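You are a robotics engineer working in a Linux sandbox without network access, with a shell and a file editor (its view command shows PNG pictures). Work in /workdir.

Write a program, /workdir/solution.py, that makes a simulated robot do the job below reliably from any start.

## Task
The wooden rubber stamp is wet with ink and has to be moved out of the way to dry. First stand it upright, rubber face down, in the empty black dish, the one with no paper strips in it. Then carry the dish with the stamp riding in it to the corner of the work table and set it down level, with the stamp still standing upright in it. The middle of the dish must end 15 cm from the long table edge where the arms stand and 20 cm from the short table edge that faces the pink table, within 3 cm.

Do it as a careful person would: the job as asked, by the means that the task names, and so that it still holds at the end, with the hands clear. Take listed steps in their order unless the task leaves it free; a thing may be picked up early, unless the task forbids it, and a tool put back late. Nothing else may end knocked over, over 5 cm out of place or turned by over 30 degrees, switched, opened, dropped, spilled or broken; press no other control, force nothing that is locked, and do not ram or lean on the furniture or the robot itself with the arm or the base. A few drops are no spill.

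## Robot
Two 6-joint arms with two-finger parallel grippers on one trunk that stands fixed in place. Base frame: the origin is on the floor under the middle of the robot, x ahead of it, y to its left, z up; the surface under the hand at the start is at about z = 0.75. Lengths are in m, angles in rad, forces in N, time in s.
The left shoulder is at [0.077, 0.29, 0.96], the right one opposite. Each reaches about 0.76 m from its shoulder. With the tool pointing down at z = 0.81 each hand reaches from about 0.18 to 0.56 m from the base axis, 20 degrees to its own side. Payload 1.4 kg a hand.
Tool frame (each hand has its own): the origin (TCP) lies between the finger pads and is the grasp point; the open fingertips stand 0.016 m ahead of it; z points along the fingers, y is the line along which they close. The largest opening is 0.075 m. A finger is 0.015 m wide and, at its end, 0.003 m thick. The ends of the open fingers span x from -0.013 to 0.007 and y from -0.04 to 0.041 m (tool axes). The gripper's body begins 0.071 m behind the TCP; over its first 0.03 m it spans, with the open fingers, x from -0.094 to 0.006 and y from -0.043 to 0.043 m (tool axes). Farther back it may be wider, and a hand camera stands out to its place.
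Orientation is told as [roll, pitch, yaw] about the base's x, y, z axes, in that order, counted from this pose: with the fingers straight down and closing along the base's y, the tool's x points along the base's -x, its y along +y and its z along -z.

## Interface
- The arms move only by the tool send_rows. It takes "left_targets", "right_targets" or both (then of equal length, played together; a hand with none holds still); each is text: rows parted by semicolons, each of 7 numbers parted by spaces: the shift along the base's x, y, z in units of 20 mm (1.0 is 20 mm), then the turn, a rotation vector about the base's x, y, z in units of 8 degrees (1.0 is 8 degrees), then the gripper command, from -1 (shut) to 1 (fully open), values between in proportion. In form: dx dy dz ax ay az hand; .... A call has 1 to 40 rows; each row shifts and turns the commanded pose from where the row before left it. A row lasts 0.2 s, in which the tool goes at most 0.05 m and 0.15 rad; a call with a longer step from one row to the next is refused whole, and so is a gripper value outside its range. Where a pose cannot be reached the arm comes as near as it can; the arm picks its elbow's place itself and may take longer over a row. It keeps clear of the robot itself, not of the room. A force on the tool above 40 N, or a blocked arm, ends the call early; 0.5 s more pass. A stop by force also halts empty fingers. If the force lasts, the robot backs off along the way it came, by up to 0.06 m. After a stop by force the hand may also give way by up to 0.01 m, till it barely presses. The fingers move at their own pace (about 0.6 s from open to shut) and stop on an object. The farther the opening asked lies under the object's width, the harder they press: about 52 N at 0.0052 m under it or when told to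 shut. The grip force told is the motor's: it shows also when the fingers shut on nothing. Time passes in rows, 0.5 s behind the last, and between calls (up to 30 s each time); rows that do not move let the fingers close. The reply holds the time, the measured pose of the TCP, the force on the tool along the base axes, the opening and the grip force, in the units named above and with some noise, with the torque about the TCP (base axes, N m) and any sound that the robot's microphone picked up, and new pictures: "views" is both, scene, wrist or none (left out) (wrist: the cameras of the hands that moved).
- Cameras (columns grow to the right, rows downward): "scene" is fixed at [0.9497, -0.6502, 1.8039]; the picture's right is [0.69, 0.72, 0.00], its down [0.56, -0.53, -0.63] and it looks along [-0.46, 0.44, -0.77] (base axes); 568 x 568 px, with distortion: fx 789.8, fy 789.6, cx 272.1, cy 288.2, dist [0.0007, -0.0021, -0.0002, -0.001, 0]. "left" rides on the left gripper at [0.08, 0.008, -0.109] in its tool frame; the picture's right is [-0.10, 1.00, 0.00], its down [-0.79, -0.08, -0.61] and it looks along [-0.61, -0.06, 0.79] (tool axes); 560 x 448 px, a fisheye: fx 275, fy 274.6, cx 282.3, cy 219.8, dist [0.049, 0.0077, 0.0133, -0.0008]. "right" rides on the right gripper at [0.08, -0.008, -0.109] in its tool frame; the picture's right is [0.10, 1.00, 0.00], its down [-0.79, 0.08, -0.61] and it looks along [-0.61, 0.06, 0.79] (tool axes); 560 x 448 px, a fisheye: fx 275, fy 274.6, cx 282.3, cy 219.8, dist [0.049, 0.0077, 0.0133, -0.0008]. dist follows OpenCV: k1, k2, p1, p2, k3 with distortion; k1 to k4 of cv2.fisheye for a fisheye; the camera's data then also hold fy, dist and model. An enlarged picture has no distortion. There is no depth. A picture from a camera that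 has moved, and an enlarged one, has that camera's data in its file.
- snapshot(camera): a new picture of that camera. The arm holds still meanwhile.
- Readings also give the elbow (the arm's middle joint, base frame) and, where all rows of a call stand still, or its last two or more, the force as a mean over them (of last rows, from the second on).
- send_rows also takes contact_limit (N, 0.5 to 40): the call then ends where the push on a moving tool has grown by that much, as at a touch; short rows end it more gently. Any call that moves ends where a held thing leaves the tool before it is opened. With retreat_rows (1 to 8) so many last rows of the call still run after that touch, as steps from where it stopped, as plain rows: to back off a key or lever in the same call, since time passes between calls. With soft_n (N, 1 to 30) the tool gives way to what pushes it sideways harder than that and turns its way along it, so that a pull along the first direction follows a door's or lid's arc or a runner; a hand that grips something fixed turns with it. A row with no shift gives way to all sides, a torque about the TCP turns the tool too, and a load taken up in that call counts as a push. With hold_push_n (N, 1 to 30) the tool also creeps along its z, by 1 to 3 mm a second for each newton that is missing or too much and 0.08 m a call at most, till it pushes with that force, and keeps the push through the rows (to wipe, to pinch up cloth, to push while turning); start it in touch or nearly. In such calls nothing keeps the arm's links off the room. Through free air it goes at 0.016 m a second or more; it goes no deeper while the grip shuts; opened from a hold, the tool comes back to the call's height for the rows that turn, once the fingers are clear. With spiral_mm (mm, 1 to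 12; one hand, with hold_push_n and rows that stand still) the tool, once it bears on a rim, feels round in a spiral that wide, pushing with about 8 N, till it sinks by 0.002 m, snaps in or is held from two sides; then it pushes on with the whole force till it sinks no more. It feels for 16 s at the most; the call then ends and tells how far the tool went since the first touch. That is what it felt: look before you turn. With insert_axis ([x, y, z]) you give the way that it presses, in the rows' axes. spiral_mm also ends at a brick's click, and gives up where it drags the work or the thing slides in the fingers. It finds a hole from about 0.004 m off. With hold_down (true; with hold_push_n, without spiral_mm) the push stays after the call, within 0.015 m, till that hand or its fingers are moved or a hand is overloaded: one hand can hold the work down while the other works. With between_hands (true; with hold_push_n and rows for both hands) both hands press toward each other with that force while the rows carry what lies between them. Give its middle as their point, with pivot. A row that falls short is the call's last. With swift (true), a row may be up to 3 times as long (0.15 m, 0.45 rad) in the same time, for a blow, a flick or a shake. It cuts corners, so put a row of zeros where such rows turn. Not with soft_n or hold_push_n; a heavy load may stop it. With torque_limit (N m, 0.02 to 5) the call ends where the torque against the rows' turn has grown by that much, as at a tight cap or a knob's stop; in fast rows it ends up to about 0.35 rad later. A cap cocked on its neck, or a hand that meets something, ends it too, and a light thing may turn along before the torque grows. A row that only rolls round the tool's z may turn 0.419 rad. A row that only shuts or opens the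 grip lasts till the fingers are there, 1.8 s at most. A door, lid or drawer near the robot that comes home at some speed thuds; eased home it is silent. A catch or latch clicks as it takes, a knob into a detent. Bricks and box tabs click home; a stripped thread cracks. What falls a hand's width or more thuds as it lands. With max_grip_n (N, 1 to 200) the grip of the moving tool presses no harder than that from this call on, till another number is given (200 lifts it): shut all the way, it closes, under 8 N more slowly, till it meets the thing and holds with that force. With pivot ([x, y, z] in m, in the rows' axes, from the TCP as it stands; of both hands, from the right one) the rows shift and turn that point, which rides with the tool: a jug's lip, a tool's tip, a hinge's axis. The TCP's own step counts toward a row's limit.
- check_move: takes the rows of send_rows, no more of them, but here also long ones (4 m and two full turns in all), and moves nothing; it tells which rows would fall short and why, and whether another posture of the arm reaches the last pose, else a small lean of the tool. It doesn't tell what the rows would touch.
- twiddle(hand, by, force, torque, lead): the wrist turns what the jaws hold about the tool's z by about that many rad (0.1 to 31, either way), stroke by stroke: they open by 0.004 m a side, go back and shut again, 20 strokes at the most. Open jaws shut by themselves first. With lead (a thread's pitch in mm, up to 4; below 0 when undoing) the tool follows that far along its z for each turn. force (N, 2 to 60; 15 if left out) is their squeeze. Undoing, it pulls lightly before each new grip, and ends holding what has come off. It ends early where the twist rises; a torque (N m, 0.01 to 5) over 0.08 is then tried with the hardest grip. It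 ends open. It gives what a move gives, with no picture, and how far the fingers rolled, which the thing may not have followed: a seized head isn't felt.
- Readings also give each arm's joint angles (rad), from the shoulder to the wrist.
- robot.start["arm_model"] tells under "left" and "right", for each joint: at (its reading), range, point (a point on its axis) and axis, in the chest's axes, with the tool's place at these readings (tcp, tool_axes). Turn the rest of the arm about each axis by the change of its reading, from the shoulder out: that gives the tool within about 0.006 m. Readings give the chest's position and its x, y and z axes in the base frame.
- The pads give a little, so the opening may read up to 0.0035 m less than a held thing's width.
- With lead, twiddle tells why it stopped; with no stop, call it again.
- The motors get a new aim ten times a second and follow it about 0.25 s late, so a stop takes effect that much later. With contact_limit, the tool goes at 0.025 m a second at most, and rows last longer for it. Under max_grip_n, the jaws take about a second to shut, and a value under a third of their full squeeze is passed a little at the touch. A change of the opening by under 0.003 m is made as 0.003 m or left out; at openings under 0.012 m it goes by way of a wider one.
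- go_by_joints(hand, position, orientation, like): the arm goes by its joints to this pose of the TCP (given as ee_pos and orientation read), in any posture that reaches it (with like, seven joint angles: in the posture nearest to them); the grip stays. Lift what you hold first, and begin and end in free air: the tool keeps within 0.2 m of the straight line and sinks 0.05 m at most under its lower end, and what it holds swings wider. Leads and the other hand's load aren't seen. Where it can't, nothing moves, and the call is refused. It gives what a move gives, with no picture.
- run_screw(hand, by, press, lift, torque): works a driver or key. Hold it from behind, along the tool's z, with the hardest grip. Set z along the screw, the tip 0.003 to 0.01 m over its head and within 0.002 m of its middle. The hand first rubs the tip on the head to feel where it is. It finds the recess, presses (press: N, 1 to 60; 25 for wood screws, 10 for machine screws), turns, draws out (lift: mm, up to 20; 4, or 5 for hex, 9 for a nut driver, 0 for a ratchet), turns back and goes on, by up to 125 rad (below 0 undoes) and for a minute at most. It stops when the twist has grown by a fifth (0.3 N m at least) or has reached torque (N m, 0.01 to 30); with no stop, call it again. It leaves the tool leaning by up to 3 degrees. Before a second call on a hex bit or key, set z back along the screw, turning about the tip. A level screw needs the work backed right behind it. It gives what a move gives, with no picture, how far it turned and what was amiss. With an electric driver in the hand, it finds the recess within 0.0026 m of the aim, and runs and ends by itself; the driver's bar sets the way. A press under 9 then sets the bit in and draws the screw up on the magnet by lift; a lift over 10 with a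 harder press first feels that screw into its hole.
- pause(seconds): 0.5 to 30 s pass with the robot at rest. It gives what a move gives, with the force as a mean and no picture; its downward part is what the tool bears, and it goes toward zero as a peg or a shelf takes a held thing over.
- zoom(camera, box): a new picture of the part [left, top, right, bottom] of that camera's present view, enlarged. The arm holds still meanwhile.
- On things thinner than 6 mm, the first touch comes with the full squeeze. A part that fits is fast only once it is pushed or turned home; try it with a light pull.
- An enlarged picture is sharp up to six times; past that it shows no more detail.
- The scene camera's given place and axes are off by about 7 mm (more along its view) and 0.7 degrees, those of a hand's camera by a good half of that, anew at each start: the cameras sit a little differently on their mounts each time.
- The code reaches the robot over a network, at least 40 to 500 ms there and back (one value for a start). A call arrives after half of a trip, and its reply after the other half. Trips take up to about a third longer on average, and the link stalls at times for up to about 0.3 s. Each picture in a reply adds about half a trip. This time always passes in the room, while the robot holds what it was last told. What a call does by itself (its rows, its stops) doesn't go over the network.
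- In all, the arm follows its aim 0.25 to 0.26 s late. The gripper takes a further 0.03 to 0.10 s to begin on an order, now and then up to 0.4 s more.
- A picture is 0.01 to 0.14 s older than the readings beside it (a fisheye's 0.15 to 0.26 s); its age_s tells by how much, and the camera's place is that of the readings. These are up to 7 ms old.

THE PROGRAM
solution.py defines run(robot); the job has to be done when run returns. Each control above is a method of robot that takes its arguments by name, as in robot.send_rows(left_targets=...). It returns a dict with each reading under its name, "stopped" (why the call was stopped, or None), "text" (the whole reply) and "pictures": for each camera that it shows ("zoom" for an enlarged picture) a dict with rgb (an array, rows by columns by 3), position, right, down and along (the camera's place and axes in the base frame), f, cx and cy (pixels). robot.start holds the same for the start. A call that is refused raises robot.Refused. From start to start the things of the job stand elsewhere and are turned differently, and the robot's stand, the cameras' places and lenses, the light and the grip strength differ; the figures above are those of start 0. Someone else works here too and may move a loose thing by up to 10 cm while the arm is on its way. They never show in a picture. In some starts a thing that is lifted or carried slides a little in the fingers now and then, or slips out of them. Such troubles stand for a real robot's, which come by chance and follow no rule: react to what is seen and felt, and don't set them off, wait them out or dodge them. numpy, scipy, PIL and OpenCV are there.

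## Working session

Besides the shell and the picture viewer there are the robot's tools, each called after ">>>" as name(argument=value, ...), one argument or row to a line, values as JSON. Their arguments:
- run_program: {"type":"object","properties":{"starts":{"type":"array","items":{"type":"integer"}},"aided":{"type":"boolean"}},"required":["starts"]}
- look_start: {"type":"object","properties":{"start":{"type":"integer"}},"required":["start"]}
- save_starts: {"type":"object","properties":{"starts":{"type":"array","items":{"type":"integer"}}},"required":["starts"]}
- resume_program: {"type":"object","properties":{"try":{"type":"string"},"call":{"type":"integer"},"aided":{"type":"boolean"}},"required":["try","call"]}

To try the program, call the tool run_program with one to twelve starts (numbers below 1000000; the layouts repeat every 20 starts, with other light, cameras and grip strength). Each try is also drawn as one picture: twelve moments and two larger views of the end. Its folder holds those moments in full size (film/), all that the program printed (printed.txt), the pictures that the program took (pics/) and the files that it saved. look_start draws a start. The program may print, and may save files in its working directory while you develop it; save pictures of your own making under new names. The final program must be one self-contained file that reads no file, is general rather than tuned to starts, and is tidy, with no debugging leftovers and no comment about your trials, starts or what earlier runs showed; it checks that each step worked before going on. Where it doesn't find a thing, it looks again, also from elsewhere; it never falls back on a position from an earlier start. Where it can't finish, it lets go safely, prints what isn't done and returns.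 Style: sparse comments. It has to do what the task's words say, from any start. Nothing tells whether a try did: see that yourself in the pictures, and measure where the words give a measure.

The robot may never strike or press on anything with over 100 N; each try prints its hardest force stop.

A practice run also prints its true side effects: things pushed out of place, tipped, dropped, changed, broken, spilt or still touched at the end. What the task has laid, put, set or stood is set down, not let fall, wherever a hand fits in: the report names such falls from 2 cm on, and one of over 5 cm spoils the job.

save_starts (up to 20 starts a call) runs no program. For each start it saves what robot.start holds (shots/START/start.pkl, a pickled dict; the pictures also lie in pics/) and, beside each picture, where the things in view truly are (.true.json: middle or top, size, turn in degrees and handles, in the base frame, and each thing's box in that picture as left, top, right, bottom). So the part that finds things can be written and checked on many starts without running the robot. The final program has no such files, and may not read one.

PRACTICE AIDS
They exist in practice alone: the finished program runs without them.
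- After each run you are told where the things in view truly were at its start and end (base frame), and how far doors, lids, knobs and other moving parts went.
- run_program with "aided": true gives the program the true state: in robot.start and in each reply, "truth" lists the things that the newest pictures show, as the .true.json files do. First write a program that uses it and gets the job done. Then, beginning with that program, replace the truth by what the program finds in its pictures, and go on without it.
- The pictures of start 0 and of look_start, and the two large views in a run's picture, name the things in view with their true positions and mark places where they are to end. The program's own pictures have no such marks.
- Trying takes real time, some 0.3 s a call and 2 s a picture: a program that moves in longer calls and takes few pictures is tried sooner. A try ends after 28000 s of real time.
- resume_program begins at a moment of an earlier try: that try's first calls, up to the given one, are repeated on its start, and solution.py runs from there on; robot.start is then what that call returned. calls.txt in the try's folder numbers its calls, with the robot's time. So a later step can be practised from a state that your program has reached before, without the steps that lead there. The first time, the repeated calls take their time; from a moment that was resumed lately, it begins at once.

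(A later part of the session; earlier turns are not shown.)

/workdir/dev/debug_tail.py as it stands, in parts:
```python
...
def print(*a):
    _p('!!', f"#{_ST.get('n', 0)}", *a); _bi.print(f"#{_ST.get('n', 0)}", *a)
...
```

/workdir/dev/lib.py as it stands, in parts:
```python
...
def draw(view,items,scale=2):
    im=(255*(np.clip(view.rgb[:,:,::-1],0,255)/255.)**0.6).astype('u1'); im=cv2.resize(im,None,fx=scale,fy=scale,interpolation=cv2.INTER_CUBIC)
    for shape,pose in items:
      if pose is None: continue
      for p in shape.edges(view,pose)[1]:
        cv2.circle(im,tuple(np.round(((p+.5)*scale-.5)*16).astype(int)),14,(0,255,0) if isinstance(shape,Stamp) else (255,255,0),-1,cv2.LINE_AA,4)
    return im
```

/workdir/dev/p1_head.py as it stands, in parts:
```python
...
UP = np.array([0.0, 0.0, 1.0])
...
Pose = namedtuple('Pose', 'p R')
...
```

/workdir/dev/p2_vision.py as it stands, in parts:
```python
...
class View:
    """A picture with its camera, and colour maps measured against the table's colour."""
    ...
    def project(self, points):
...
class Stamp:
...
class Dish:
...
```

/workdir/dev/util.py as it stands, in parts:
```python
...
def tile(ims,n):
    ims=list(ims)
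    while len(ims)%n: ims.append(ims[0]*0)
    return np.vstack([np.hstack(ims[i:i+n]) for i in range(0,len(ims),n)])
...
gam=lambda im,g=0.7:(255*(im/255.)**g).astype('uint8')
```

```bash
cd /workdir; for i in 1 2 3 4 5 6 7 8 9 10; do echo "== $i"; awk '/ w0\./{w=$0; sub(/.* w/,"",w)} /check_dish|!!|> carry_dish/{if ($0 ~ /carry_dish/) {sub(/.*Grip/,"Grip"); print} else print $0, w}' runs/009_start$i/debug.txt | cut -c1-130; done
```

```text
== 1
Grip(0.16 right y32 p35 s-1) [ 552.3 -195.   750. ] 0.2618
    check_dish #59: [[ 11.8 -47.4  22.9] y-142 t[  0.6 -32.5]]  0.0061  
    check_dish #63: [[ 11.2 -49.9  28.1] y-142 t[  1.5 -32.4]]  0.0059  
    check_dish #65: [[ 11.3 -49.7  28.2] y-142 t[  1.9 -32.1]]  0.0059  
    check_dish #67: [[ 12.9 -47.8  26.1] y-141 t[  2.4 -32.6]]  0.0059  
    check_dish #69: [[ 13.9 -46.4  24.3] y-141 t[  2.9 -32.6]]  0.0059  
!! #89 Done: the stamp stands in the dish, and the dish at the corner. 0.0745  
== 2
Grip(0.02 right y48 p25 s1) [ 463.5 -184.   750. ] 0.2618
    check_dish #61: [[ 8.9 46.8 25. ] y-130 t[ -0.1 -24. ]]  0.0055  
    check_dish #65: [[12.2 44.8 35.9] y-132 t[ -4.4 -21.8]]  0.0043  
    check_dish #67: [[13.  45.  41.6] y-132 t[ -5.2 -21.3]]  0.0036  
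!! #76 Looking again, as the dish is sliding out of the fingers. 0.0036  
Grip(0.02 right y38 p25 s1) [ 463.5 -184.   750. ] 0.2618
    check_dish #97: [[ 8.2 47.1 23.8] y-139 t[ -0.4 -24. ]]  0.0053  
    check_dish #100: [[ 8.7 46.9 25.2] y-140 t[ -1.5 -23.7]]  0.0053  
    check_dish #102: [[ 8.6 46.7 25.3] y-140 t[ -1.6 -23.7]]  0.0053  
    check_dish #104: [[ 8.9 46.7 24.9] y-140 t[ -1.8 -23.5]]  0.005  
    check_dish #106: [[ 9.1 46.  24.4] y-140 t[ -1.9 -23.6]]  0.005  
!! #125 Done: the stamp stands in the dish, and the dish at the corner. 0.0749  
== 3
Grip(0.16 left y-16 p35 s1) [500.1   0.  750. ] 0.0000
    check_dish #62: [[11.7 49.  23.2] y162 t[  0.9 -32.8]]  0.0053  
    check_dish #65: [[10.1 51.  25.6] y162 t[  0.9 -31.9]]  0.0053  
    check_dish #67: [[ 9.  53.1 27.2] y162 t[  1.7 -31.7]]  0.0053  
    check_dish #69: [[13.4 46.3 21.7] y162 t[ -0.8 -32.7]]  0.0053  
Grip(0.01 right y34 p25 s1) [ 540.  -135.8  750. ] 0.2618
    check_dish #102: [[10.  47.  27.1] y-143 t[ -1.3 -24.3]]  0.0056  
    check_dish #106: [[10.3 46.  28.1] y-144 t[ -2.7 -24.1]]  0.0056  
    check_dish #108: [[ 9.6 46.6 28.9] y-144 t[ -2.5 -24.1]]  0.0056  
    check_dish #110: [[ 9.5 46.3 28.5] y-144 t[ -2.6 -24.1]]  0.0056  
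!! #129 Done: the stamp stands in the dish, and the dish at the corner. 0.0749  
== 4
Grip(0.43 right y25 p35 s1) [ 495.8 -140.6  750. ] 0.2618
    check_dish #65: [[13.2 48.9 25.5] y-150 t[ -0.6 -32.9]]  0.0057  
    check_dish #69: [[14.7 46.5 25.9] y-151 t[ -3.4 -32.3]]  0.0054  
!! #70 Looking again, as the right arm stopped: stopped in row 10 (right hand): the held thing left the tool; the commanded pose i
Grip(0.05 right y19 p25 s1) [ 495.9 -140.6  750. ] 0.2618
    check_dish #100: [[ 9.3 47.  25. ] y-159 t[ -0.4 -24.5]]  0.0054  
    check_dish #103: [[ 9.6 48.5 28. ] y-160 t[ -1.  -24.4]]  0.0051  
    check_dish #105: [[ 8.9 50.3 30. ] y-159 t[ -0.4 -24.7]]  0.0051  
    check_dish #107: [[ 9.  50.5 30.3] y-159 t[ -0.5 -24.7]]  0.0051  
!! #128 Done: the stamp stands in the dish, and the dish at the corner. 0.0751  
== 5
Grip(0.13 right y23 p25 s1) [ 452.  -250.6  750. ] 0.0000
    check_dish #62: [[ 8.4 46.7 23.4] y-155 t[ -0.2 -23.9]]  0.0058  
    check_dish #66: [[ 9.3 45.8 25.1] y-155 t[ -2.5 -23.5]]  0.0058  
    check_dish #68: [[ 9.4 45.3 25.1] y-156 t[ -2.9 -23.2]]  0.0058  
    check_dish #70: [[ 9.4 45.3 24.9] y-156 t[ -3.  -23.1]]  0.0055  
    check_dish #72: [[ 9.4 45.8 25.5] y-156 t[ -2.8 -23.2]]  0.0055  
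    check_dish #74: [[ 9.2 46.8 26.3] y-156 t[ -2.4 -23.3]]  0.0055  
!! #94 Done: the stamp stands in the dish, and the dish at the corner. 0.0746  
== 6
Grip(0.13 right y51 p25 s-1) [ 536.  -215.2  750. ] 0.2618
    check_dish #62: [[  8.2 -46.8  22.5] y-127 t[  0.4 -24.2]]  0.0054  
    check_dish #65: [[  8.3 -46.9  23.3] y-127 t[  0.6 -24.2]]  0.0054  
    check_dish #67: [[  8.2 -47.2  23. ] y-127 t[  0.8 -23.7]]  0.0054  
    check_dish #69: [[  8.  -47.8  25.1] y-127 t[  0.7 -22.5]]  0.0048  
    check_dish #71: [[  8.5 -46.9  23.1] y-127 t[  1.2 -22.3]]  0.0048  
    check_dish #73: [[  8.1 -46.8  23.5] y-127 t[  1.4 -22.3]]  0.0048  
!! #93 Done: the stamp stands in the dish, and the dish at the corner. 0.0748  
== 7
Grip(0.01 right y48 p25 s1) [ 491.4 -139.   750. ] 0.2618
    check_dish #64: [[ 8.6 47.3 23.5] y-129 t[ -0.1 -24.3]]  0.0055  
    check_dish #68: [[10.4 46.1 24.5] y-130 t[ -2.5 -24.2]]  0.0055  
    check_dish #70: [[ 9.7 46.2 25.6] y-130 t[ -2.5 -23.9]]  0.0055  
    check_dish #72: [[ 9.6 46.3 25.9] y-130 t[ -2.5 -23.9]]  0.0055  
    check_dish #74: [[ 9.4 45.7 25.6] y-130 t[ -2.9 -23.8]]  0.0055  
!! #94 Done: the stamp stands in the dish, and the dish at the corner. 0.0747  
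== 8
Grip(0.02 right y47 p25 s1) [ 444.6 -195.5  750. ] 0.2618
    check_dish #59: [[10.3 46.7 25. ] y-131 t[ -0.7 -24.1]]  0.0049  
    check_dish #62: [[10.5 46.  26.2] y-131 t[ -2.  -23.9]]  0.0048  
    check_dish #64: [[10.3 46.4 26.8] y-131 t[ -2.  -23.9]]  0.0047  
    check_dish #66: [[10.4 46.6 27. ] y-131 t[ -1.9 -23.9]]  0.0047  
    check_dish #68: [[10.5 45.9 26.2] y-131 t[ -2.2 -23.7]]  0.0047  
!! #88 Done: the stamp stands in the dish, and the dish at the corner. 0.075  
== 9
Grip(1.28 right y67 p35 s-1) [ 504.3 -198.   750. ] 0.2618
    check_dish #68: [[ 12.3 -47.6  22.3] y-109 t[  0.4 -33. ]]  0.0063  
    check_dish #72: [[ 14.3 -46.1  22.7] y-108 t[  2.8 -32.8]]  0.0061  
    check_dish #74: [[ 14.2 -45.8  22.9] y-108 t[  2.8 -32.8]]  0.0061  
    check_dish #76: [[ 11.6 -50.   28.4] y-109 t[  1.4 -32.6]]  0.0061  
    check_dish #78: [[ 12.1 -49.2  27.6] y-108 t[  1.8 -32.9]]  0.0061  
    check_dish #80: [[ 12.9 -46.6  25.7] y-108 t[  2.7 -32.7]]  0.0061  
!! #100 Done: the stamp stands in the dish, and the dish at the corner. 0.0745  
== 10
Grip(0.16 right y31 p35 s-1) [ 492.1 -220.5  750. ] 0.2618
    check_dish #66: [[ 10.  -51.7  27.6] y-143 t[ -1.4 -32.5]]  0.0055  
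    check_dish #69: [[ 10.9 -46.   22.7] y-143 t[  0.7 -30.8]]  0.0055  
    check_dish #71: [[ 11.7 -50.2  26.1] y-143 t[ -0.8 -32.9]]  0.0055  
    check_dish #73: [[ 12.6 -48.7  24.1] y-143 t[ -0.2 -32.9]]  0.0055  
    check_dish #75: [[ 13.2 -47.8  23.4] y-143 t[  0.2 -32.9]]  0.0055  
!! #94 Done: the stamp stands in the dish, and the dish at the corner. 0.075  
```

```bash
cd /workdir; ls runs/009_start2/pics | head -80 | tr '\n' ' '; cat dev/util.py; cat dev/lib.py; sed -n 55,70p runs/009_start2/calls.txt | cut -c1-200
```

```text
000_left.json 000_left.png 000_right.json 000_right.png 000_scene.json 000_scene.png 004_scene.json 004_scene.png 005_zoom.json 005_zoom.png 009_left.json 009_left.png 013_left.json 013_left.png 015_left.json 015_left.png 018_left.json 018_left.png 021_left.json 021_left.png 024_left.json 024_left.png 026_left.json 026_left.png 028_left.json 028_left.png 032_left.json 032_left.png 034_left.json 034_left.png 037_left.json 037_left.png 039_left.json 039_left.png 051_left.json 051_left.png 055_scene.json 055_scene.png 056_zoom.json 056_zoom.png 060_right.json 060_right.png 064_right.json 064_right.png 068_right.json 068_right.png 072_right.json 072_right.png 074_right.json 074_right.png 079_right.json 079_right.png 082_right.json 082_right.png 099_scene.json 099_scene.png 100_zoom.json 100_zoom.png 104_right.json 104_right.png 109_right.json 109_right.png 112_right.json 112_right.png 115_right.json 115_right.png 118_right.json 118_right.png 121_right.json 121_right.png 123_right.json 123_right.png 126_right.json 126_right.png 128_right.json 128_right.png 145_scene.json 145_scene.png 146_zoom.json 146_zoom.png import numpy as np, cv2, pickle, json
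def tile(ims,n):
    ims=list(ims)
    while len(ims)%n: ims.append(ims[0]*0)
    return np.vstack([np.hstack(ims[i:i+n]) for i in range(0,len(ims),n)])
def start(i):
    d=pickle.load(open(f'/workdir/shots/{i}/start.pkl','rb'))
    T={}
    for c in ['scene','left','right']:
        for t in json.load(open(f'/workdir/shots/{i}/pics/000_{c}.true.json'))['things']:
            T.setdefault(t['name'],dict(t)); T[t['name']]['box_'+c]=t.get('box')
    return d,T
gam=lambda im,g=0.7:(255*(im/255.)**g).astype('uint8')
import glob as _g
for _f in sorted(_g.glob('/workdir/dev/p[0-9]_*.py')): exec(compile(open(_f).read(),_f,'exec'))
from util import *
def draw(view,items,scale=2):
    im=(255*(np.clip(view.rgb[:,:,::-1],0,255)/255.)**0.6).astype('u1'); im=cv2.resize(im,None,fx=scale,fy=scale,interpolation=cv2.INTER_CUBIC)
    for shape,pose in items:
      if pose is None: continue
      for p in shape.edges(view,pose)[1]:
        cv2.circle(im,tuple(np.round(((p+.5)*scale-.5)*16).astype(int)),14,(0,255,0) if isinstance(shape,Stamp) else (255,255,0),-1,cv2.LINE_AA,4)
    return im
55 78.8 s send_rows
56 79.0 s snapshot
57 80.8 s send_rows
58 82.0 s send_rows
59 82.2 s snapshot
60 84.4 s send_rows
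61 84.6 s snapshot
62 86.7 s send_rows
63 88.4 s send_rows
64 89.7 s send_rows
65 89.9 s snapshot
66 92.8 s send_rows
67 93.0 s snapshot
68 94.8 s send_rows
69 96.1 s send_rows
70 97.2 s send_rows
```

```bash
cd /workdir; python3 - <<'E'
import sys; sys.path.insert(0,'dev')
from util import *
ims=[gam(cv2.imread(f'runs/009_start2/pics/{n}_right.png'),0.5)[60:400,80:520] for n in ('072','074','079','082','121','123')]
cv2.imwrite('pics/a.png',tile(ims,3))
E
```

```text
(no output)
```

View /workdir/pics/a.png

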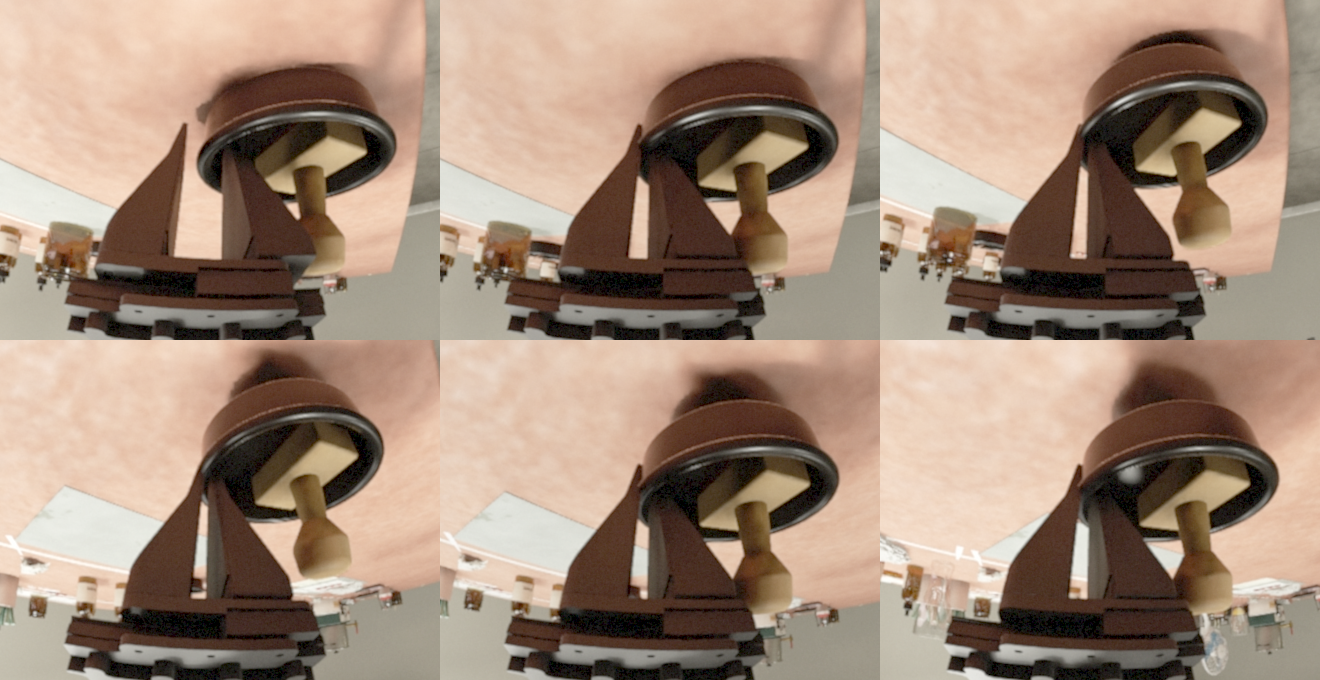

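>>> run_program(
  starts=[11,12,13,14,15,16,17,18,19,23,24,25],
  aided=true,
)

```text
start 11: the program ran to its end; ended at 270 s after 188 calls; force stops 0; side effects: none; picture: runs/010_start11/film.png
truly, at the start (base frame, m): rubber stamp middle [0.432, 0.248, 0.789], turned -90.0 degrees; empty dish middle [0.513, 0.143, 0.765], turned 85.0 degrees; work table corner by the pink table top [0.48, -0.15, 0.75], turned -90.0 degrees
truly, at the end (base frame, m): rubber stamp middle [0.501, -0.141, 0.794], turned -174.0 degrees; empty dish middle [0.498, -0.147, 0.765], turned 72.0 degrees; work table corner by the pink table top [0.48, -0.15, 0.75], turned -90.0 degrees
#61 Looking again, as the left arm stopped: stopped in row 3 (left hand): the held thing left the tool; the commanded pose is now the measured one.
#94 Looking again, as the dish has moved in the fingers.
#188 Done: the stamp stands in the dish, and the dish at the corner.

start 12: the program ran to its end; ended at 127 s after 100 calls; force stops 0; side effects: none; picture: runs/010_start12/film.png
truly, at the start (base frame, m): rubber stamp middle [0.549, 0.357, 0.789], turned -150.0 degrees; empty dish middle [0.515, 0.071, 0.765], turned -165.0 degrees; work table corner by the pink table top [0.48, -0.15, 0.75], turned -90.0 degrees
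truly, at the end (base frame, m): rubber stamp middle [0.489, -0.143, 0.794], turned -168.0 degrees; empty dish middle [0.494, -0.146, 0.765], turned 177.0 degrees; work table corner by the pink table top [0.48, -0.15, 0.75], turned -90.0 degrees
truly, parts that move: spray button slides from 0 (shut) to 4 (open) mm: -0 at the start, -0 to -0 on the way, -0 at the end
#100 Done: the stamp stands in the dish, and the dish at the corner.

start 13: the program ran to its end; ended at 154 s after 91 calls; force stops 0; side effects: none; picture: runs/010_start13/film.png
truly, at the start (base frame, m): rubber stamp middle [0.431, 0.273, 0.789], turned 26.0 degrees; empty dish middle [0.514, 0.113, 0.765], turned -23.0 degrees; work table corner by the pink table top [0.48, -0.2, 0.75], turned -90.0 degrees
truly, at the end (base frame, m): rubber stamp middle [0.493, -0.208, 0.794], turned -10.0 degrees; empty dish middle [0.499, -0.199, 0.765], turned -71.0 degrees; work table corner by the pink table top [0.48, -0.2, 0.75], turned -90.0 degrees
truly, parts that move: spray button slides from 0 (shut) to 4 (open) mm: -0 at the start, -0 to -0 on the way, -0 at the end
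#91 Done: the stamp stands in the dish, and the dish at the corner.

start 14: the program ran to its end; ended at 155 s after 95 calls; force stops 0; side effects: none; picture: runs/010_start14/film.png
truly, at the start (base frame, m): rubber stamp middle [0.506, 0.322, 0.789], turned 54.0 degrees; empty dish middle [0.496, 0.044, 0.765], turned 72.0 degrees; work table corner by the pink table top [0.43, -0.15, 0.75], turned -90.0 degrees
truly, at the end (base frame, m): rubber stamp middle [0.445, -0.145, 0.794], turned 22.0 degrees; empty dish middle [0.446, -0.151, 0.765], turned 70.0 degrees; work table corner by the pink table top [0.43, -0.15, 0.75], turned -90.0 degrees
truly, parts that move: spray button slides from 0 (shut) to 4 (open) mm: -0 at the start, -0 to -0 on the way, -0 at the end
#95 Done: the stamp stands in the dish, and the dish at the corner.

start 15: the program ran to its end; ended at 173 s after 100 calls; force stops 0; side effects: none; picture: runs/010_start15/film.png
truly, at the start (base frame, m): rubber stamp middle [0.407, 0.204, 0.789], turned 166.0 degrees; empty dish middle [0.478, 0.011, 0.765], turned 176.0 degrees; work table corner by the pink table top [0.43, -0.2, 0.75], turned -90.0 degrees
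truly, at the end (base frame, m): rubber stamp middle [0.45, -0.195, 0.794], turned 179.0 degrees; empty dish middle [0.449, -0.19, 0.765], turned 156.0 degrees; work table corner by the pink table top [0.43, -0.2, 0.75], turned -90.0 degrees
#100 Done: the stamp stands in the dish, and the dish at the corner.

start 16: the program ran to its end; ended at 128 s after 89 calls; force stops 0; side effects: none; picture: runs/010_start16/film.png
truly, at the start (base frame, m): rubber stamp middle [0.46, 0.339, 0.789], turned 28.0 degrees; empty dish middle [0.562, 0.112, 0.765], turned 106.0 degrees; work table corner by the pink table top [0.48, -0.15, 0.75], turned -90.0 degrees
truly, at the end (base frame, m): rubber stamp middle [0.492, -0.166, 0.794], turned -38.0 degrees; empty dish middle [0.497, -0.163, 0.765], turned 92.0 degrees; work table corner by the pink table top [0.48, -0.15, 0.75], turned -90.0 degrees
truly, parts that move: spray button slides from 0 (shut) to 4 (open) mm: -0 at the start, -0 to -0 on the way, -0 at the end
#89 Done: the stamp stands in the dish, and the dish at the corner.

start 17: the program ran to its end; ended at 133 s after 94 calls; force stops 0; side effects: none; picture: runs/010_start17/film.png
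truly, at the start (base frame, m): rubber stamp middle [0.493, 0.198, 0.789], turned -165.0 degrees; empty dish middle [0.446, 0.006, 0.765], turned 63.0 degrees; work table corner by the pink table top [0.43, -0.25, 0.75], turned -90.0 degrees
truly, at the end (base frame, m): rubber stamp middle [0.442, -0.247, 0.794], turned -172.0 degrees; empty dish middle [0.443, -0.239, 0.765], turned 33.0 degrees; work table corner by the pink table top [0.43, -0.25, 0.75], turned -90.0 degrees
truly, parts that move: spray button slides from 0 (shut) to 4 (open) mm: -0 at the start, -0 to -0 on the way, -0 at the end
#94 Done: the stamp stands in the dish, and the dish at the corner.

start 18: the program ran to its end; ended at 141 s after 114 calls; force stops 0; side effects: none; picture: runs/010_start18/film.png
truly, at the start (base frame, m): rubber stamp middle [0.516, 0.392, 0.789], turned -122.0 degrees; empty dish middle [0.38, 0.095, 0.765], turned 47.0 degrees; work table corner by the pink table top [0.43, -0.15, 0.75], turned -90.0 degrees
truly, at the end (base frame, m): rubber stamp middle [0.443, -0.154, 0.794], turned -158.0 degrees; empty dish middle [0.439, -0.151, 0.765], turned 18.0 degrees; work table corner by the pink table top [0.43, -0.15, 0.75], turned -90.0 degrees
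truly, parts that move: spray button slides from 0 (shut) to 4 (open) mm: -0 at the start, -0 to -0 on the way, -0 at the end
#114 Done: the stamp stands in the dish, and the dish at the corner.

start 19: the program ran to its end; ended at 257 s after 171 calls; force stops 0; side effects: none; picture: runs/010_start19/film.png
truly, at the start (base frame, m): rubber stamp middle [0.577, 0.227, 0.789], turned -169.0 degrees; empty dish middle [0.449, 0.11, 0.765], turned -81.0 degrees; work table corner by the pink table top [0.48, -0.2, 0.75], turned -90.0 degrees
truly, at the end (base frame, m): rubber stamp middle [0.495, -0.202, 0.794], turned 148.0 degrees; empty dish middle [0.501, -0.191, 0.765], turned -149.0 degrees; work table corner by the pink table top [0.48, -0.2, 0.75], turned -90.0 degrees
truly, parts that move: spray button slides from 0 (shut) to 4 (open) mm: -0 at the start, -0 to -0 on the way, -0 at the end
#66 Looking again, as the right arm stopped: stopped in row 5 (right hand): the held thing left the tool; the commanded pose is now the measured one.
#88 Looking again, as the right arm stopped: stopped in row 6 (right hand): the held thing left the tool; the commanded pose is now the measured one.
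#118 Looking again, as the right arm stopped: stopped in row 5 (right hand): the held thing left the tool; the commanded pose is now the measured one.
#171 Done: the stamp stands in the dish, and the dish at the corner.

start 23: the program ran to its end; ended at 193 s after 125 calls; force stops 0; side effects: none; picture: runs/010_start23/film.png
truly, at the start (base frame, m): rubber stamp middle [0.554, 0.242, 0.789], turned 15.0 degrees; empty dish middle [0.563, 0.141, 0.765], turned 16.0 degrees; work table corner by the pink table top [0.53, -0.15, 0.75], turned -90.0 degrees
truly, at the end (base frame, m): rubber stamp middle [0.551, -0.138, 0.794], turned -8.0 degrees; empty dish middle [0.55, -0.143, 0.765], turned 25.0 degrees; work table corner by the pink table top [0.53, -0.15, 0.75], turned -90.0 degrees
truly, parts that move: spray button slides from 0 (shut) to 4 (open) mm: -0 at the start, -0 to -0 on the way, -0 at the end
#125 Done: the stamp stands in the dish, and the dish at the corner.

start 24: the program ran to its end; ended at 122 s after 94 calls; force stops 0; side effects: none; picture: runs/010_start24/film.png
truly, at the start (base frame, m): rubber stamp middle [0.538, 0.189, 0.789], turned 60.0 degrees; empty dish middle [0.53, 0.088, 0.765], turned 3.0 degrees; work table corner by the pink table top [0.48, -0.15, 0.75], turned -90.0 degrees
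truly, at the end (base frame, m): rubber stamp middle [0.496, -0.135, 0.794], turned 17.0 degrees; empty dish middle [0.497, -0.142, 0.765], turned -3.0 degrees; work table corner by the pink table top [0.48, -0.15, 0.75], turned -90.0 degrees
truly, parts that move: spray button slides from 0 (shut) to 4 (open) mm: -0 at the start, -0 to -0 on the way, -0 at the end
#94 Done: the stamp stands in the dish, and the dish at the corner.

start 25: the program ran to its end; ended at 145 s after 98 calls; force stops 0; side effects: none; picture: runs/010_start25/film.png
truly, at the start (base frame, m): rubber stamp middle [0.371, 0.182, 0.789], turned -59.0 degrees; empty dish middle [0.495, 0.046, 0.765], turned -7.0 degrees; work table corner by the pink table top [0.43, -0.25, 0.75], turned -90.0 degrees
truly, at the end (base frame, m): rubber stamp middle [0.455, -0.244, 0.794], turned -140.0 degrees; empty dish middle [0.452, -0.241, 0.765], turned -34.0 degrees; work table corner by the pink table top [0.43, -0.25, 0.75], turned -90.0 degrees
#98 Done: the stamp stands in the dish, and the dish at the corner.
```

```bash
cd /workdir; f=runs/010_start19/debug.txt; grep -B9 '^!! .*Looking' $f | cut -c1-210; echo; grep -A22 '< take_dish #14' $f | cut -c1-200
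```

```text
    see_dish #61: [[440.9 108.2 753.8] y-1 t[-0.2 -0. ] q0.85] stamp=[0.452, 0.101, 0.794]y-149t0 dish=[0.447, 0.109, 0.765]y-83t0
    check_dish #61: [[ 13.7 -47.8  24.3] y-127 t[ -0.2 -32.9]] 
< take_dish #61: ([[ 13.7 -47.8  24.3] y-127 t[ -0.2 -32.9]], [[ 8.5 -6.6  6.1] y32 t[ 0.  -0.1]], [-14.8  -9.1   0. ]) 
      #62 85.7 r d[ 0.  0. 28.] a[0. 0. 0.] -> [400.3 133.1 787.3] F[0.2, 0.8, -3.9] w0.006  
      #63 87.4 r d[ 4.   5.9 22.3] a[ 1.6 -1.1 -0.1] -> [397.3 132.5 799.2] F[-0.3, -0.6, -4.5] w0.006  
      #64 88.9 r d[ 7.   6.5 10.4] a[ 2. -2.  0.] -> [403.2 139.5 809.9] F[3.4, 3.5, -2.9] w0.006  
    see_dish #65: [[438.2 109.6 779. ] y-3 t[2.7 2.7] q0.81] stamp=[0.451, 0.1, 0.816]y-150t4 dish=[0.443, 0.109, 0.788]y-84t4
    check_dish #65: [[ 15.4 -46.3  26.5] y-126 t[  3.3 -32.5]] 
      #66 91.4 r d[ 18.4 -72.3  -0.3] a[-2.9 -2.5 -8.3] -> [418.9 111.  826.1] F[0.6, -0.4, -0.3] w0.0 stopped in row 5 (right hand): the held thing left the tool; the commanded pose is now the measured one 
!! #66 Looking again, as the right arm stopped: stopped in row 5 (right hand): the held thing left the tool; the commanded pose is now the measured one.
--
    see_stamp #84: [[442.7  95.8 760.4] y29 t[-0.1  0.1] q0.77] stamp=[0.45, 0.095, 0.794]y-149t0 dish=[0.444, 0.103, 0.765]y-83t0
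    see_dish #84: [[436.1 103.7 753.8] y-0 t[-0.1 -0.2] q0.86] stamp=[0.45, 0.095, 0.794]y-149t0 dish=[0.444, 0.103, 0.765]y-83t0
    skew [-3.3  1.5  0. ] mount [-6.1  1.2  2.7] q0.87 -> [[436.  103.7 753.6] y-0 t[-0. -0.]]
      #85 124.4 r d[0. 0. 0.] a[0. 0. 0.] -> [397.8 134.9 780.4] F[-0.4, -0.4, 2.8] w0.0064  
    see_dish #86: [[433.4 104.2 753.8] y0 t[0.8 0.4] q0.83] stamp=[0.447, 0.094, 0.794]y-153t1 dish=[0.441, 0.103, 0.766]y-88t1
    check_dish #86: [[ 13.7 -46.7  23.4] y-127 t[  1.3 -33.2]] 
< take_dish #86: ([[ 13.7 -46.7  23.4] y-127 t[  1.3 -33.2]], [[ 6.6 -7.9  6.6] y29 t[0.  0.3]], [-15.1  -9.1   0. ]) 
      #87 126.7 r d[ 0.  0. 28.] a[0. 0. 0.] -> [392.  127.4 785.5] F[0.3, -0.4, -3.3] w0.006  
      #88 129.2 r d[ 5.8  7.5 22.9] a[ 2.1 -1.5  0. ] -> [396.4 135.8 812.8] F[0.5, -1.2, -0.4] w0.0 stopped in row 6 (right hand): the held thing left the tool; the commanded pose is now the measured one 
!! #88 Looking again, as the right arm stopped: stopped in row 6 (right hand): the held thing left the tool; the commanded pose is now the measured one.
--
      #113 168.2 r d[0. 0. 0.] a[0. 0. 0.] -> [380.7 115.6 781. ] F[2.5, 1.4, -1.2] w0.0056  
    see_dish #114: [[423.6  95.8 755.5] y1 t[1. 1.] q0.79] stamp=[0.435, 0.087, 0.795]y-162t1 dish=[0.43, 0.098, 0.766]y-96t1
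    check_dish #114: [[  8.6 -47.   24.5] y-115 t[  1.7 -23.9]] 
< take_dish #114: ([[  8.6 -47.   24.5] y-115 t[  1.7 -23.9]], [[ 4.7 -9.7  6.8] y19 t[-0.4  0.5]], [-14.9 -10.8   0. ]) 
      #115 170.5 r d[ 0.  0. 28.] a[0. 0. 0.] -> [372.1 106.9 792.1] F[0.2, -0.6, -4.4] w0.0056  
      #116 172.2 r d[ 8.6  8.7 16.9] a[ 2.  -2.1 -0.1] -> [378.9 115.6 809.2] F[0.7, 0.6, -4.1] w0.0056  
    see_dish #117: [[420.3  96.1 781.6] y1 t[1.5 3.4] q0.81] stamp=[0.434, 0.087, 0.819]y-162t4 dish=[0.427, 0.098, 0.791]y-96t4
    check_dish #117: [[  9.5 -45.7  25.9] y-115 t[  3.6 -24.1]] 
      #118 174.6 r d[ 24.1 -67.8  -1.2] a[ -2.1  -3.  -12.7] -> [399.7  85.9 824.9] F[-0.4, 0.6, -0.1] w0.0 stopped in row 5 (right hand): the held thing left the tool; the commanded pose is now the measured on
!! #118 Looking again, as the right arm stopped: stopped in row 5 (right hand): the held thing left the tool; the commanded pose is now the measured one.

< take_dish #140: ([[  9.3 -47.   23.9] y-116 t[  1.3 -23.9]], [[  5.1 -12.7   6.8] y16 t[-0.6  0.4]], [-15.  -10.7   0. ]) 
      #141 211.6 r d[ 0.  0. 28.] a[0. 0. 0.] -> [366.  100.  786.5] F[-0.2, -0.7, -4.7] w0.0048  
      #142 213.5 r d[ 9.4 10.1 21.5] a[ 2.5 -2.5 -0.1] -> [375.3 110.4 809.7] F[3.1, 5.7, -3.9] w0.0048  
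    see_dish #143: [[415.7  90.6 782.5] y0 t[1.4 2.3] q0.80] stamp=[0.429, 0.078, 0.821]y-166t3 dish=[0.423, 0.091, 0.792]y-103t3
    check_dish #143: [[ 10.  -45.   25.3] y-115 t[  2.7 -23.8]] 
      #144 216.4 r d[ 26.2 -67.7  -1.9] a[ -1.8  -1.9 -12.8] -> [399.4  48.8 811.9] F[4.6, 4.3, -3.5] w0.0048  
    see_dish #145: [[436.   19.7 787.6] y-12 t[ 0.4 -0.2] q0.83] stamp=[0.443, 0.009, 0.827]y-178t1 dish=[0.441, 0.022, 0.798]y-114t1
    check_dish #145: [[  9.8 -45.6  24.6] y-115 t[  2.8 -23.7]] 
      #146 219.3 r d[ 28.9 -69.6  -4.9] a[ -0.4   0.4 -12.6] -> [427.3 -18.8 808.5] F[4.4, 3.3, -3.4] w0.0048  
    see_dish #147: [[456.9 -55.1 784.3] y-24 t[ 0.4 -0.3] q0.84] stamp=[0.461, -0.067, 0.824]y170t1 dish=[0.462, -0.054, 0.795]y-127t1
    check_dish #147: [[  9.7 -45.5  24.8] y-115 t[  3.  -23.4]] 
      #148 222.2 r d[ 30.3 -71.3  -1.6] a[ -0.4   0.4 -12.5] -> [459.2 -87.8 808. ] F[3.0, 3.1, -2.8] w0.0048  
    see_dish #149: [[ 481.1 -130.1  783.9] y-37 t[-0.3 -0.5] q0.85] stamp=[0.482, -0.141, 0.825]y158t0 dish=[0.485, -0.129, 0.796]y-139t0
    check_dish #149: [[  9.3 -46.1  25.3] y-115 t[  2.8 -23.4]] 
      #150 224.9 r d[ 21.6 -58.1  -0.7] a[ 0.3  0.5 -9.6] -> [ 480.4 -145.5  807.7] F[2.7, 1.6, -3.8] w0.0048  
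    see_dish #151: [[ 494.5 -190.6  783. ] y-47 t[-0.   0.1] q0.84] stamp=[0.493, -0.202, 0.825]y148t1 dish=[0.499, -0.19, 0.796]y-149t1
    check_dish #151: [[  9.5 -45.9  25.4] y-115 t[  2.9 -23.6]] 
      #152 226.7 r d[ -0.   -0.  -16.2] a[ 0.  -0.1 -0. ] -> [ 483.8 -144.4  803.8] F[0.1, 0.2, 0.3] w0.0048  
      #153 228.2 r d[ -3.4  -1.1 -12.3] a[-0.5  1.3 -0. ] -> [ 479.7 -145.9  790.1] F[-0.2, -0.6, -0.5] w0.0048  
> lower #153 0.0106
      #154 229.3 r d[ 0.  0. -3.] a[0. 0. 0.] -> [ 479.2 -146.   786.4] F[-1.0, -0.2, 0.5] w0.0048  
      #155 230.5 r d[ 0.  0. -3.] a[0. 0. 0.] -> [ 480.6 -145.6  785.1] F[-0.1, 0.5, -0.6] w0.0048  
      #156 231.6 r d[ 0.  0. -3.] a[0. 0. 0.] -> [ 480.7 -145.5  782.2] F[0.6, 1.0, -0.4] w0.0048  
```

```bash
cd /workdir; f=runs/010_start11/debug.txt; grep -B22 '^!! .*Looking' $f | cut -c1-210
```

```text
    skew [ 2.5  1.8 -0. ] mount [ 5.4 -0.6 -1. ] q0.95 -> [[510.2 143.4 749.2] y0 t[-0. -0.]]
      #49 69.0 l d[0. 0. 0.] a[0. 0. 0.] -> [458.5 102.8 892.5] F[-2.1, 1.0, 0.7] w0.0198  
      #50 71.2 l d[ 33.4  -8.2 -57.3] a[-1.  -0.1 -0.1] -> [490.7  93.5 834.9] F[-3.4, 1.8, 0.3] w0.0198  
    see_stamp #51: [[512.1 150.5 756.1] y26 t[ 0.4 -0.7] q0.69] stamp=[0.514, 0.15, 0.794]y-157t0 dish=[0.513, 0.143, 0.765]y85t0
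    see_dish #51: [[510.2 143.4 749.9] y-0 t[ 0.1 -0.1] q0.83] stamp=[0.514, 0.15, 0.794]y-157t0 dish=[0.513, 0.143, 0.765]y85t0
    skew [ 2.3  1.8 -0. ] mount [ 5.4 -0.6 -1. ] q0.95 -> [[510.  143.2 749.8] y-0 t[ 0. -0.]]
      #52 73.4 l d[  9.9   0.2 -29.1] a[-0.4 -0.5 -0.4] -> [503.   91.4 810.2] F[-0.2, -0.7, 0.7] w0.0198  
      #53 74.4 l d[-2.4  2.3 -4.4] a[0.5 0.7 0.3] -> [501.7  92.4 806.7] F[0.0, -0.2, 1.4] w0.0198  
    see_stamp #54: [[511.9 149.5 756.4] y26 t[-0.2 -0.8] q0.76] stamp=[0.514, 0.15, 0.794]y-157t0 dish=[0.513, 0.143, 0.765]y85t0
    see_dish #54: [[510.2 142.8 749.8] y-1 t[ 0.2 -0. ] q0.82] stamp=[0.514, 0.15, 0.794]y-157t0 dish=[0.513, 0.143, 0.765]y85t0
    skew [ 2.1  1.8 -0. ] mount [ 5.4 -0.6 -1. ] q0.95 -> [[510.2 142.6 749.7] y-1 t[ 0. -0.]]
      #55 76.5 l d[ -0.9   0.7 -31. ] a[0.5 0.4 0.4] -> [501.3  94.2 774.2] F[-2.3, 1.1, 1.1] w0.0198  
    see_stamp #56: [[510.8 149.1 756.3] y26 t[-0.1 -0.3] q0.81] stamp=[0.514, 0.15, 0.794]y-157t0 dish=[0.513, 0.143, 0.765]y85t0
    see_dish #56: [[510.6 142.4 749.7] y-1 t[ 0.2 -0.7] q0.80] stamp=[0.514, 0.15, 0.794]y-157t0 dish=[0.513, 0.143, 0.765]y85t0
    skew [ 1.6  2.3 -0. ] mount [ 5.4 -0.6 -1. ] q0.95 -> [[510.3 142.2 749.4] y-1 t[ 0. -0.]]
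      #57 78.8 l d[0. 0. 0.] a[0. 0. 0.] -> [502.7  94.9 775.1] F[-1.0, 0.1, 3.5] w0.0061  
    see_dish #58: [[510.3 143.8 748.5] y-1 t[-0.1  0. ] q0.78] stamp=[0.511, 0.149, 0.794]y-153t1 dish=[0.51, 0.143, 0.765]y89t1
    check_dish #58: [[11.6 49.2 24.5] y176 t[ -0.4 -32.5]] 
< take_dish #58: ([[11.6 49.2 24.5] y176 t[ -0.4 -32.5]], [[0.2 6.8 6.6] y27 t[-0.4  0.4]], [ 2.3 -3.  -0. ]) 
      #59 81.0 l d[ 0.  0. 28.] a[0. 0. 0.] -> [492.2  99.2 784.7] F[-1.3, -0.1, -3.1] w0.0056  
      #60 82.7 l d[10.5 -4.3 18.4] a[-1.1 -2.6 -0.1] -> [497.1  96.5 795.6] F[0.2, -0.5, -4.9] w0.0054  
      #61 84.7 l d[ 5.6 -1.6  7.5] a[-0.2 -1.7  0.2] -> [501.   93.7 800.9] F[-0.7, -0.4, -0.2] w0.0 stopped in row 3 (left hand): the held thing left the tool; the commanded pose is now the measured one 
!! #61 Looking again, as the left arm stopped: stopped in row 3 (left hand): the held thing left the tool; the commanded pose is now the measured one.
--
      #79 114.8 l d[0. 0. 0.] a[0. 0. 0.] -> [499.9  92.4 775.7] F[0.9, -0.5, 3.0] w0.0056  
    see_dish #80: [[506.9 141.3 748. ] y-0 t[0.1 0.3] q0.82] stamp=[0.509, 0.147, 0.794]y-153t1 dish=[0.507, 0.14, 0.765]y93t1
    check_dish #80: [[13.4 49.  24.9] y176 t[ -0.4 -33. ]] 
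< take_dish #80: ([[13.4 49.  24.9] y176 t[ -0.4 -33. ]], [[0.7 6.8 6.7] y28 t[-0.3  0.4]], [ 1.9 -2.9 -0. ]) 
      #81 117.0 l d[ 0.  0. 28.] a[0. 0. 0.] -> [487.8  97.2 780.6] F[-0.1, -0.7, -3.8] w0.0054  
      #82 118.9 l d[12.1 -4.8 23.1] a[-0.9 -3.1  0.3] -> [496.6  91.3 800.7] F[2.8, -0.7, -5.0] w0.0054  
    see_dish #83: [[503.7 138.  773.1] y7 t[-2.8 -1.5] q0.42] stamp=[0.505, 0.147, 0.815]y-152t4 dish=[0.503, 0.139, 0.786]y93t4
    check_dish #83: [[12.3 47.1 24.9] y176 t[ -2.7 -30. ]] 
      #84 121.6 l d[-18.9 -76.5   0.8] a[  3.2   0.6 -18.9] -> [481.9  17.1 812.4] F[-3.7, 3.2, -1.5] w0.0054  
    see_dish #85: None stamp=[0.509, 0.068, 0.828]y-170t2 dish=[0.505, 0.062, 0.799]y75t2
    see_dish #85: None stamp=[0.509, 0.068, 0.828]y-170t2 dish=[0.505, 0.062, 0.799]y75t2
      #86 124.0 l d[  0.5  -0.7 -26.9] a[ 1.6  1.  -0. ] -> [479.4  16.  785.8] F[-3.9, 3.6, -0.3] w0.0054  
> lower #86 0.0123
      #87 125.0 l d[ 0.  0. -3.] a[0. 0. 0.] -> [479.6  16.3 783. ] F[-3.9, 3.8, -0.3] w0.0054  
      #88 126.1 l d[ 0.  0. -3.] a[0. 0. 0.] -> [480.2  15.5 780.8] F[-2.2, 1.8, -0.2] w0.0054  
      #89 127.2 l d[ 0.  0. -3.] a[0. 0. 0.] -> [481.   15.  779.2] F[-4.1, 3.5, 0.3] w0.0054  
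      #90 128.3 l d[ 0.  0. -3.] a[0. 0. 0.] -> [483.   14.2 778.8] F[-2.9, 2.5, 0.8] w0.0054  
      #91 129.3 l d[ 0.  0. -3.] a[0. 0. 0.] -> [484.   13.4 778.2] F[-3.6, 2.0, 1.6] w0.0054  
      #92 130.4 l d[ 0.  0. -3.] a[0. 0. 0.] -> [485.3  12.6 777.8] F[-3.2, 3.2, 1.7] w0.0054  
      #93 131.5 l d[ 0.  0. -3.] a[0. 0. 0.] -> [487.5  11.8 777. ] F[-3.2, 1.0, 2.1] w0.0054  
      #94 132.6 l d[ 0.  0. -3.] a[0. 0. 0.] -> [489.2  11.3 776.5] F[-1.8, 1.2, 1.9] w0.0054  
< lower #94: None 
!! #94 Looking again, as the dish has moved in the fingers.
```

```bash
cd /workdir; cat > dev/replay.py <<'E'
exec(open('/workdir/dev/lib.py').read())
import glob, os
def pics(run):
    """call number -> picture file"""
    calls=[l.split() for l in open(f'/workdir/runs/{run}/calls.txt')]
    ns=[int(c[0]) for c in calls if c and c[0].isdigit() and c[3] in('snapshot','zoom')]
    fs=[f for f in sorted(glob.glob(f'/workdir/runs/{run}/pics/*.png')) if not os.path.basename(f).startswith('000')]
    assert len(ns)==len(fs),(len(ns),len(fs))
    return dict(zip(ns,fs))
def load(f):
    j=json.load(open(f[:-4]+'.json')); j['rgb']=cv2.imread(f)[:,:,::-1].copy(); return j
def views(run):
    P=pics(run)
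    for e in pickle.load(open(f'/workdir/runs/{run}/log.pkl','rb')):
        e['file']=P[e['n']]; yield e
def view_of(e):
    v=View(load(e['file'])); v.c,v.R,v.covers=e['c'],e['R'],e['covers']; return v
E
cat runs/010_start11/pics/$(ls runs/010_start11/pics | grep left.json | tail -1) | head -c 600; python3 - <<'E'
exec(open('/workdir/dev/replay.py').read())
ims=[]
for e in views('010_start11'):
    if e['n'] in (80,83,85) and e['kind']=='see_dish' and len(ims)<6:
        v=view_of(e); print(e['n'],e['file'])
        im=draw(v,[(Dish(),Pose(*e['guess'][:2]))],1)
        if len(ims) in (0,2,4): ims+= [im, cv2.cvtColor((v.black*255).astype('u1'),cv2.COLOR_GRAY2BGR)]
cv2.imwrite('pics/a.png',tile([i[60:380,100:500] for i in ims[0::2]+ims[1::2]],3))
E
```

```text
{"position": [0.3669, 0.074, 0.8561], "right": [0.4587, 0.8873, 0.0477], "down": [0.241, -0.1759, 0.9545], "along": [0.8553, -0.4264, -0.2946], "f": 275.0, "cx": 282.3, "cy": 219.8, "fy": 274.6, "dist": [0.049, 0.0077, 0.0133, -0.0008], "model": "fisheye", "age_s": 0.232}Traceback (most recent call last):
  File "<stdin>", line 1, in <module>
  File "<string>", line 1, in <module>
  File "<string>", line 3, in <module>
ModuleNotFoundError: No module named 'util'
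```

View /workdir/pics/a.png

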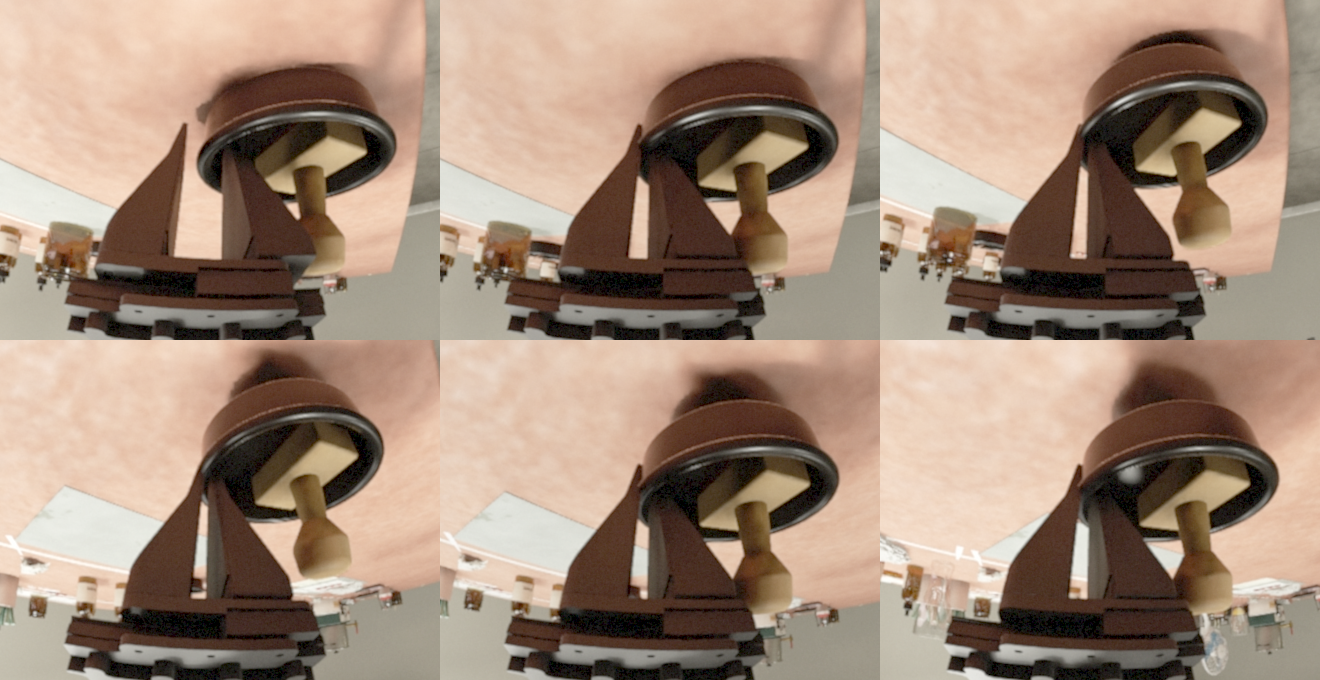

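```bash
cd /workdir; sed -i '1i import sys; sys.path.insert(0,"/workdir/dev")' dev/lib.py; python3 - <<'E'
exec(open('/workdir/dev/replay.py').read())
ims=[]; done=set()
for e in views('010_start11'):
    if e['n'] in (80,83,85) and e['kind']=='see_dish' and e['n'] not in done:
        done.add(e['n'])
        v=view_of(e); print(e['n'],e['file'])
        im=draw(v,[(Dish(),Pose(*e['guess'][:2]))],1)
        ims+= [im, cv2.cvtColor((v.black*255).astype('u1'),cv2.COLOR_GRAY2BGR)]
cv2.imwrite('pics/b.png',tile([i[60:380,100:500] for i in ims[0::2]+ims[1::2]],3))
E
```

```text
80 /workdir/runs/010_start11/pics/099_left.png
83 /workdir/runs/010_start11/pics/103_left.png
85 /workdir/runs/010_start11/pics/106_left.png
```

View /workdir/pics/b.png

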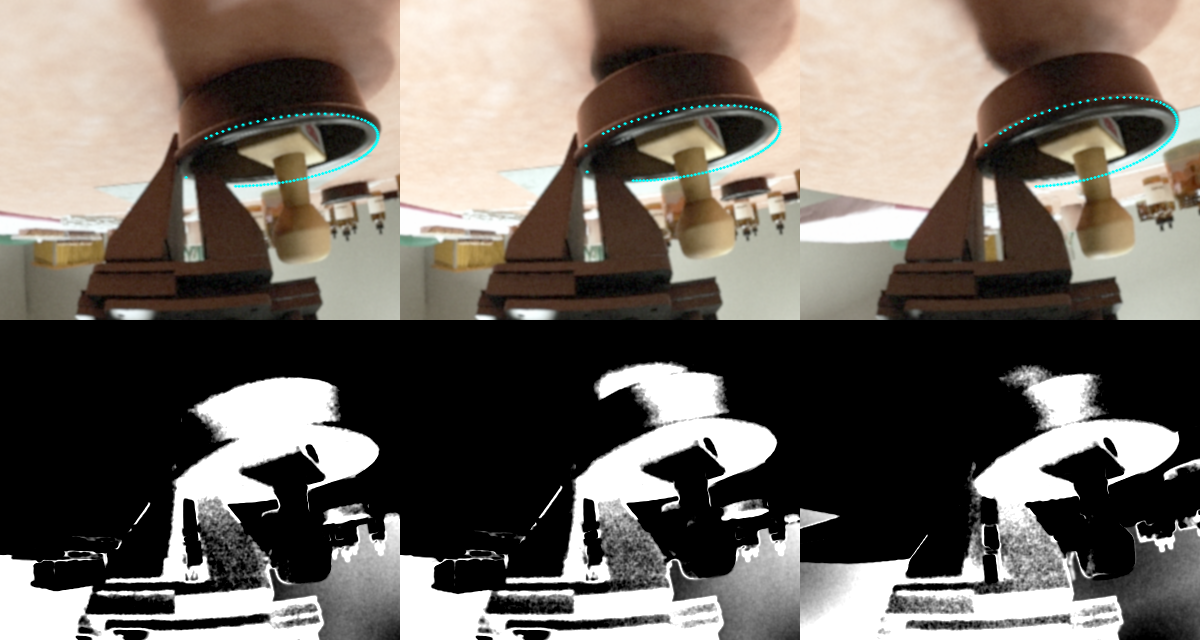

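```bash
cd /workdir; python3 - <<'E'
exec(open('/workdir/dev/replay.py').read())
import collections
Q=collections.defaultdict(list)
for r in sorted(glob.glob('runs/009_*')+glob.glob('runs/010_*')):
    r=os.path.basename(r); low=[]
    for e in pickle.load(open(f'/workdir/runs/{r}/log.pkl','rb')):
        q=e['out'][2] if e['out'] else 0; Q[e['kind']].append(q)
        if q<0.62: low.append(f"{e['kind'][4]}{e['n']}:{q:.2f}")
    print(r,' '.join(low))
for k,v in Q.items(): print(k,len(v),np.percentile(v,[1,5,25,50,75]).round(2))
E
```

```text
009_start1 
009_start10 s47:0.51 s51:0.57
009_start2 s49:0.59 s85:0.49
009_start3 
009_start4 
009_start5 s46:0.56
009_start6 
009_start7 
009_start8 
009_start9 
010_start11 d83:0.42 d85:0.00 d85:0.00
010_start12 
010_start13 
010_start14 
010_start15 s52:0.50
010_start16 d68:0.56
010_start17 
010_start18 s69:0.62
010_start19 
010_start23 
010_start24 
010_start25 
see_stamp 411 [0.57 0.68 0.79 0.85 0.9 ]
see_dish 431 [0.66 0.76 0.83 0.87 0.93]
```

```bash
cd /workdir; cat > dev/show.py <<'E'
exec(open('/workdir/dev/replay.py').read())
# usage: show.py out run:n run:n ...
ims=[]
for a in sys.argv[2:]:
    r,n=a.split(':'); es=[e for e in views(r) if e['n']==int(n)]
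    v=view_of(es[0]); items=[]
    for e in es:
        if e['out']: items.append((Stamp() if e['kind']=='see_stamp' else Dish(),Pose(*e['out'][:2])))
    im=draw(v,items,2)
    u=v.project(es[0]['guess'][0]+UP*0.03)*2; u=np.clip(u,[220,170],[1120-220,896-170]).astype(int)
    im=im[u[1]-170:u[1]+170,u[0]-220:u[0]+220].copy(); cv2.putText(im,a,(4,14),0,0.45,(255,0,0),1); ims.append(im)
cv2.imwrite(f'/workdir/pics/{sys.argv[1]}.png',tile(ims,3))
E
python3 dev/show.py a 010_start11:83 010_start16:68 009_start10:47 009_start10:51 009_start2:85 010_start15:52 009_start1:63 009_start1:69 009_start3:67
```

```text
(no output)
```

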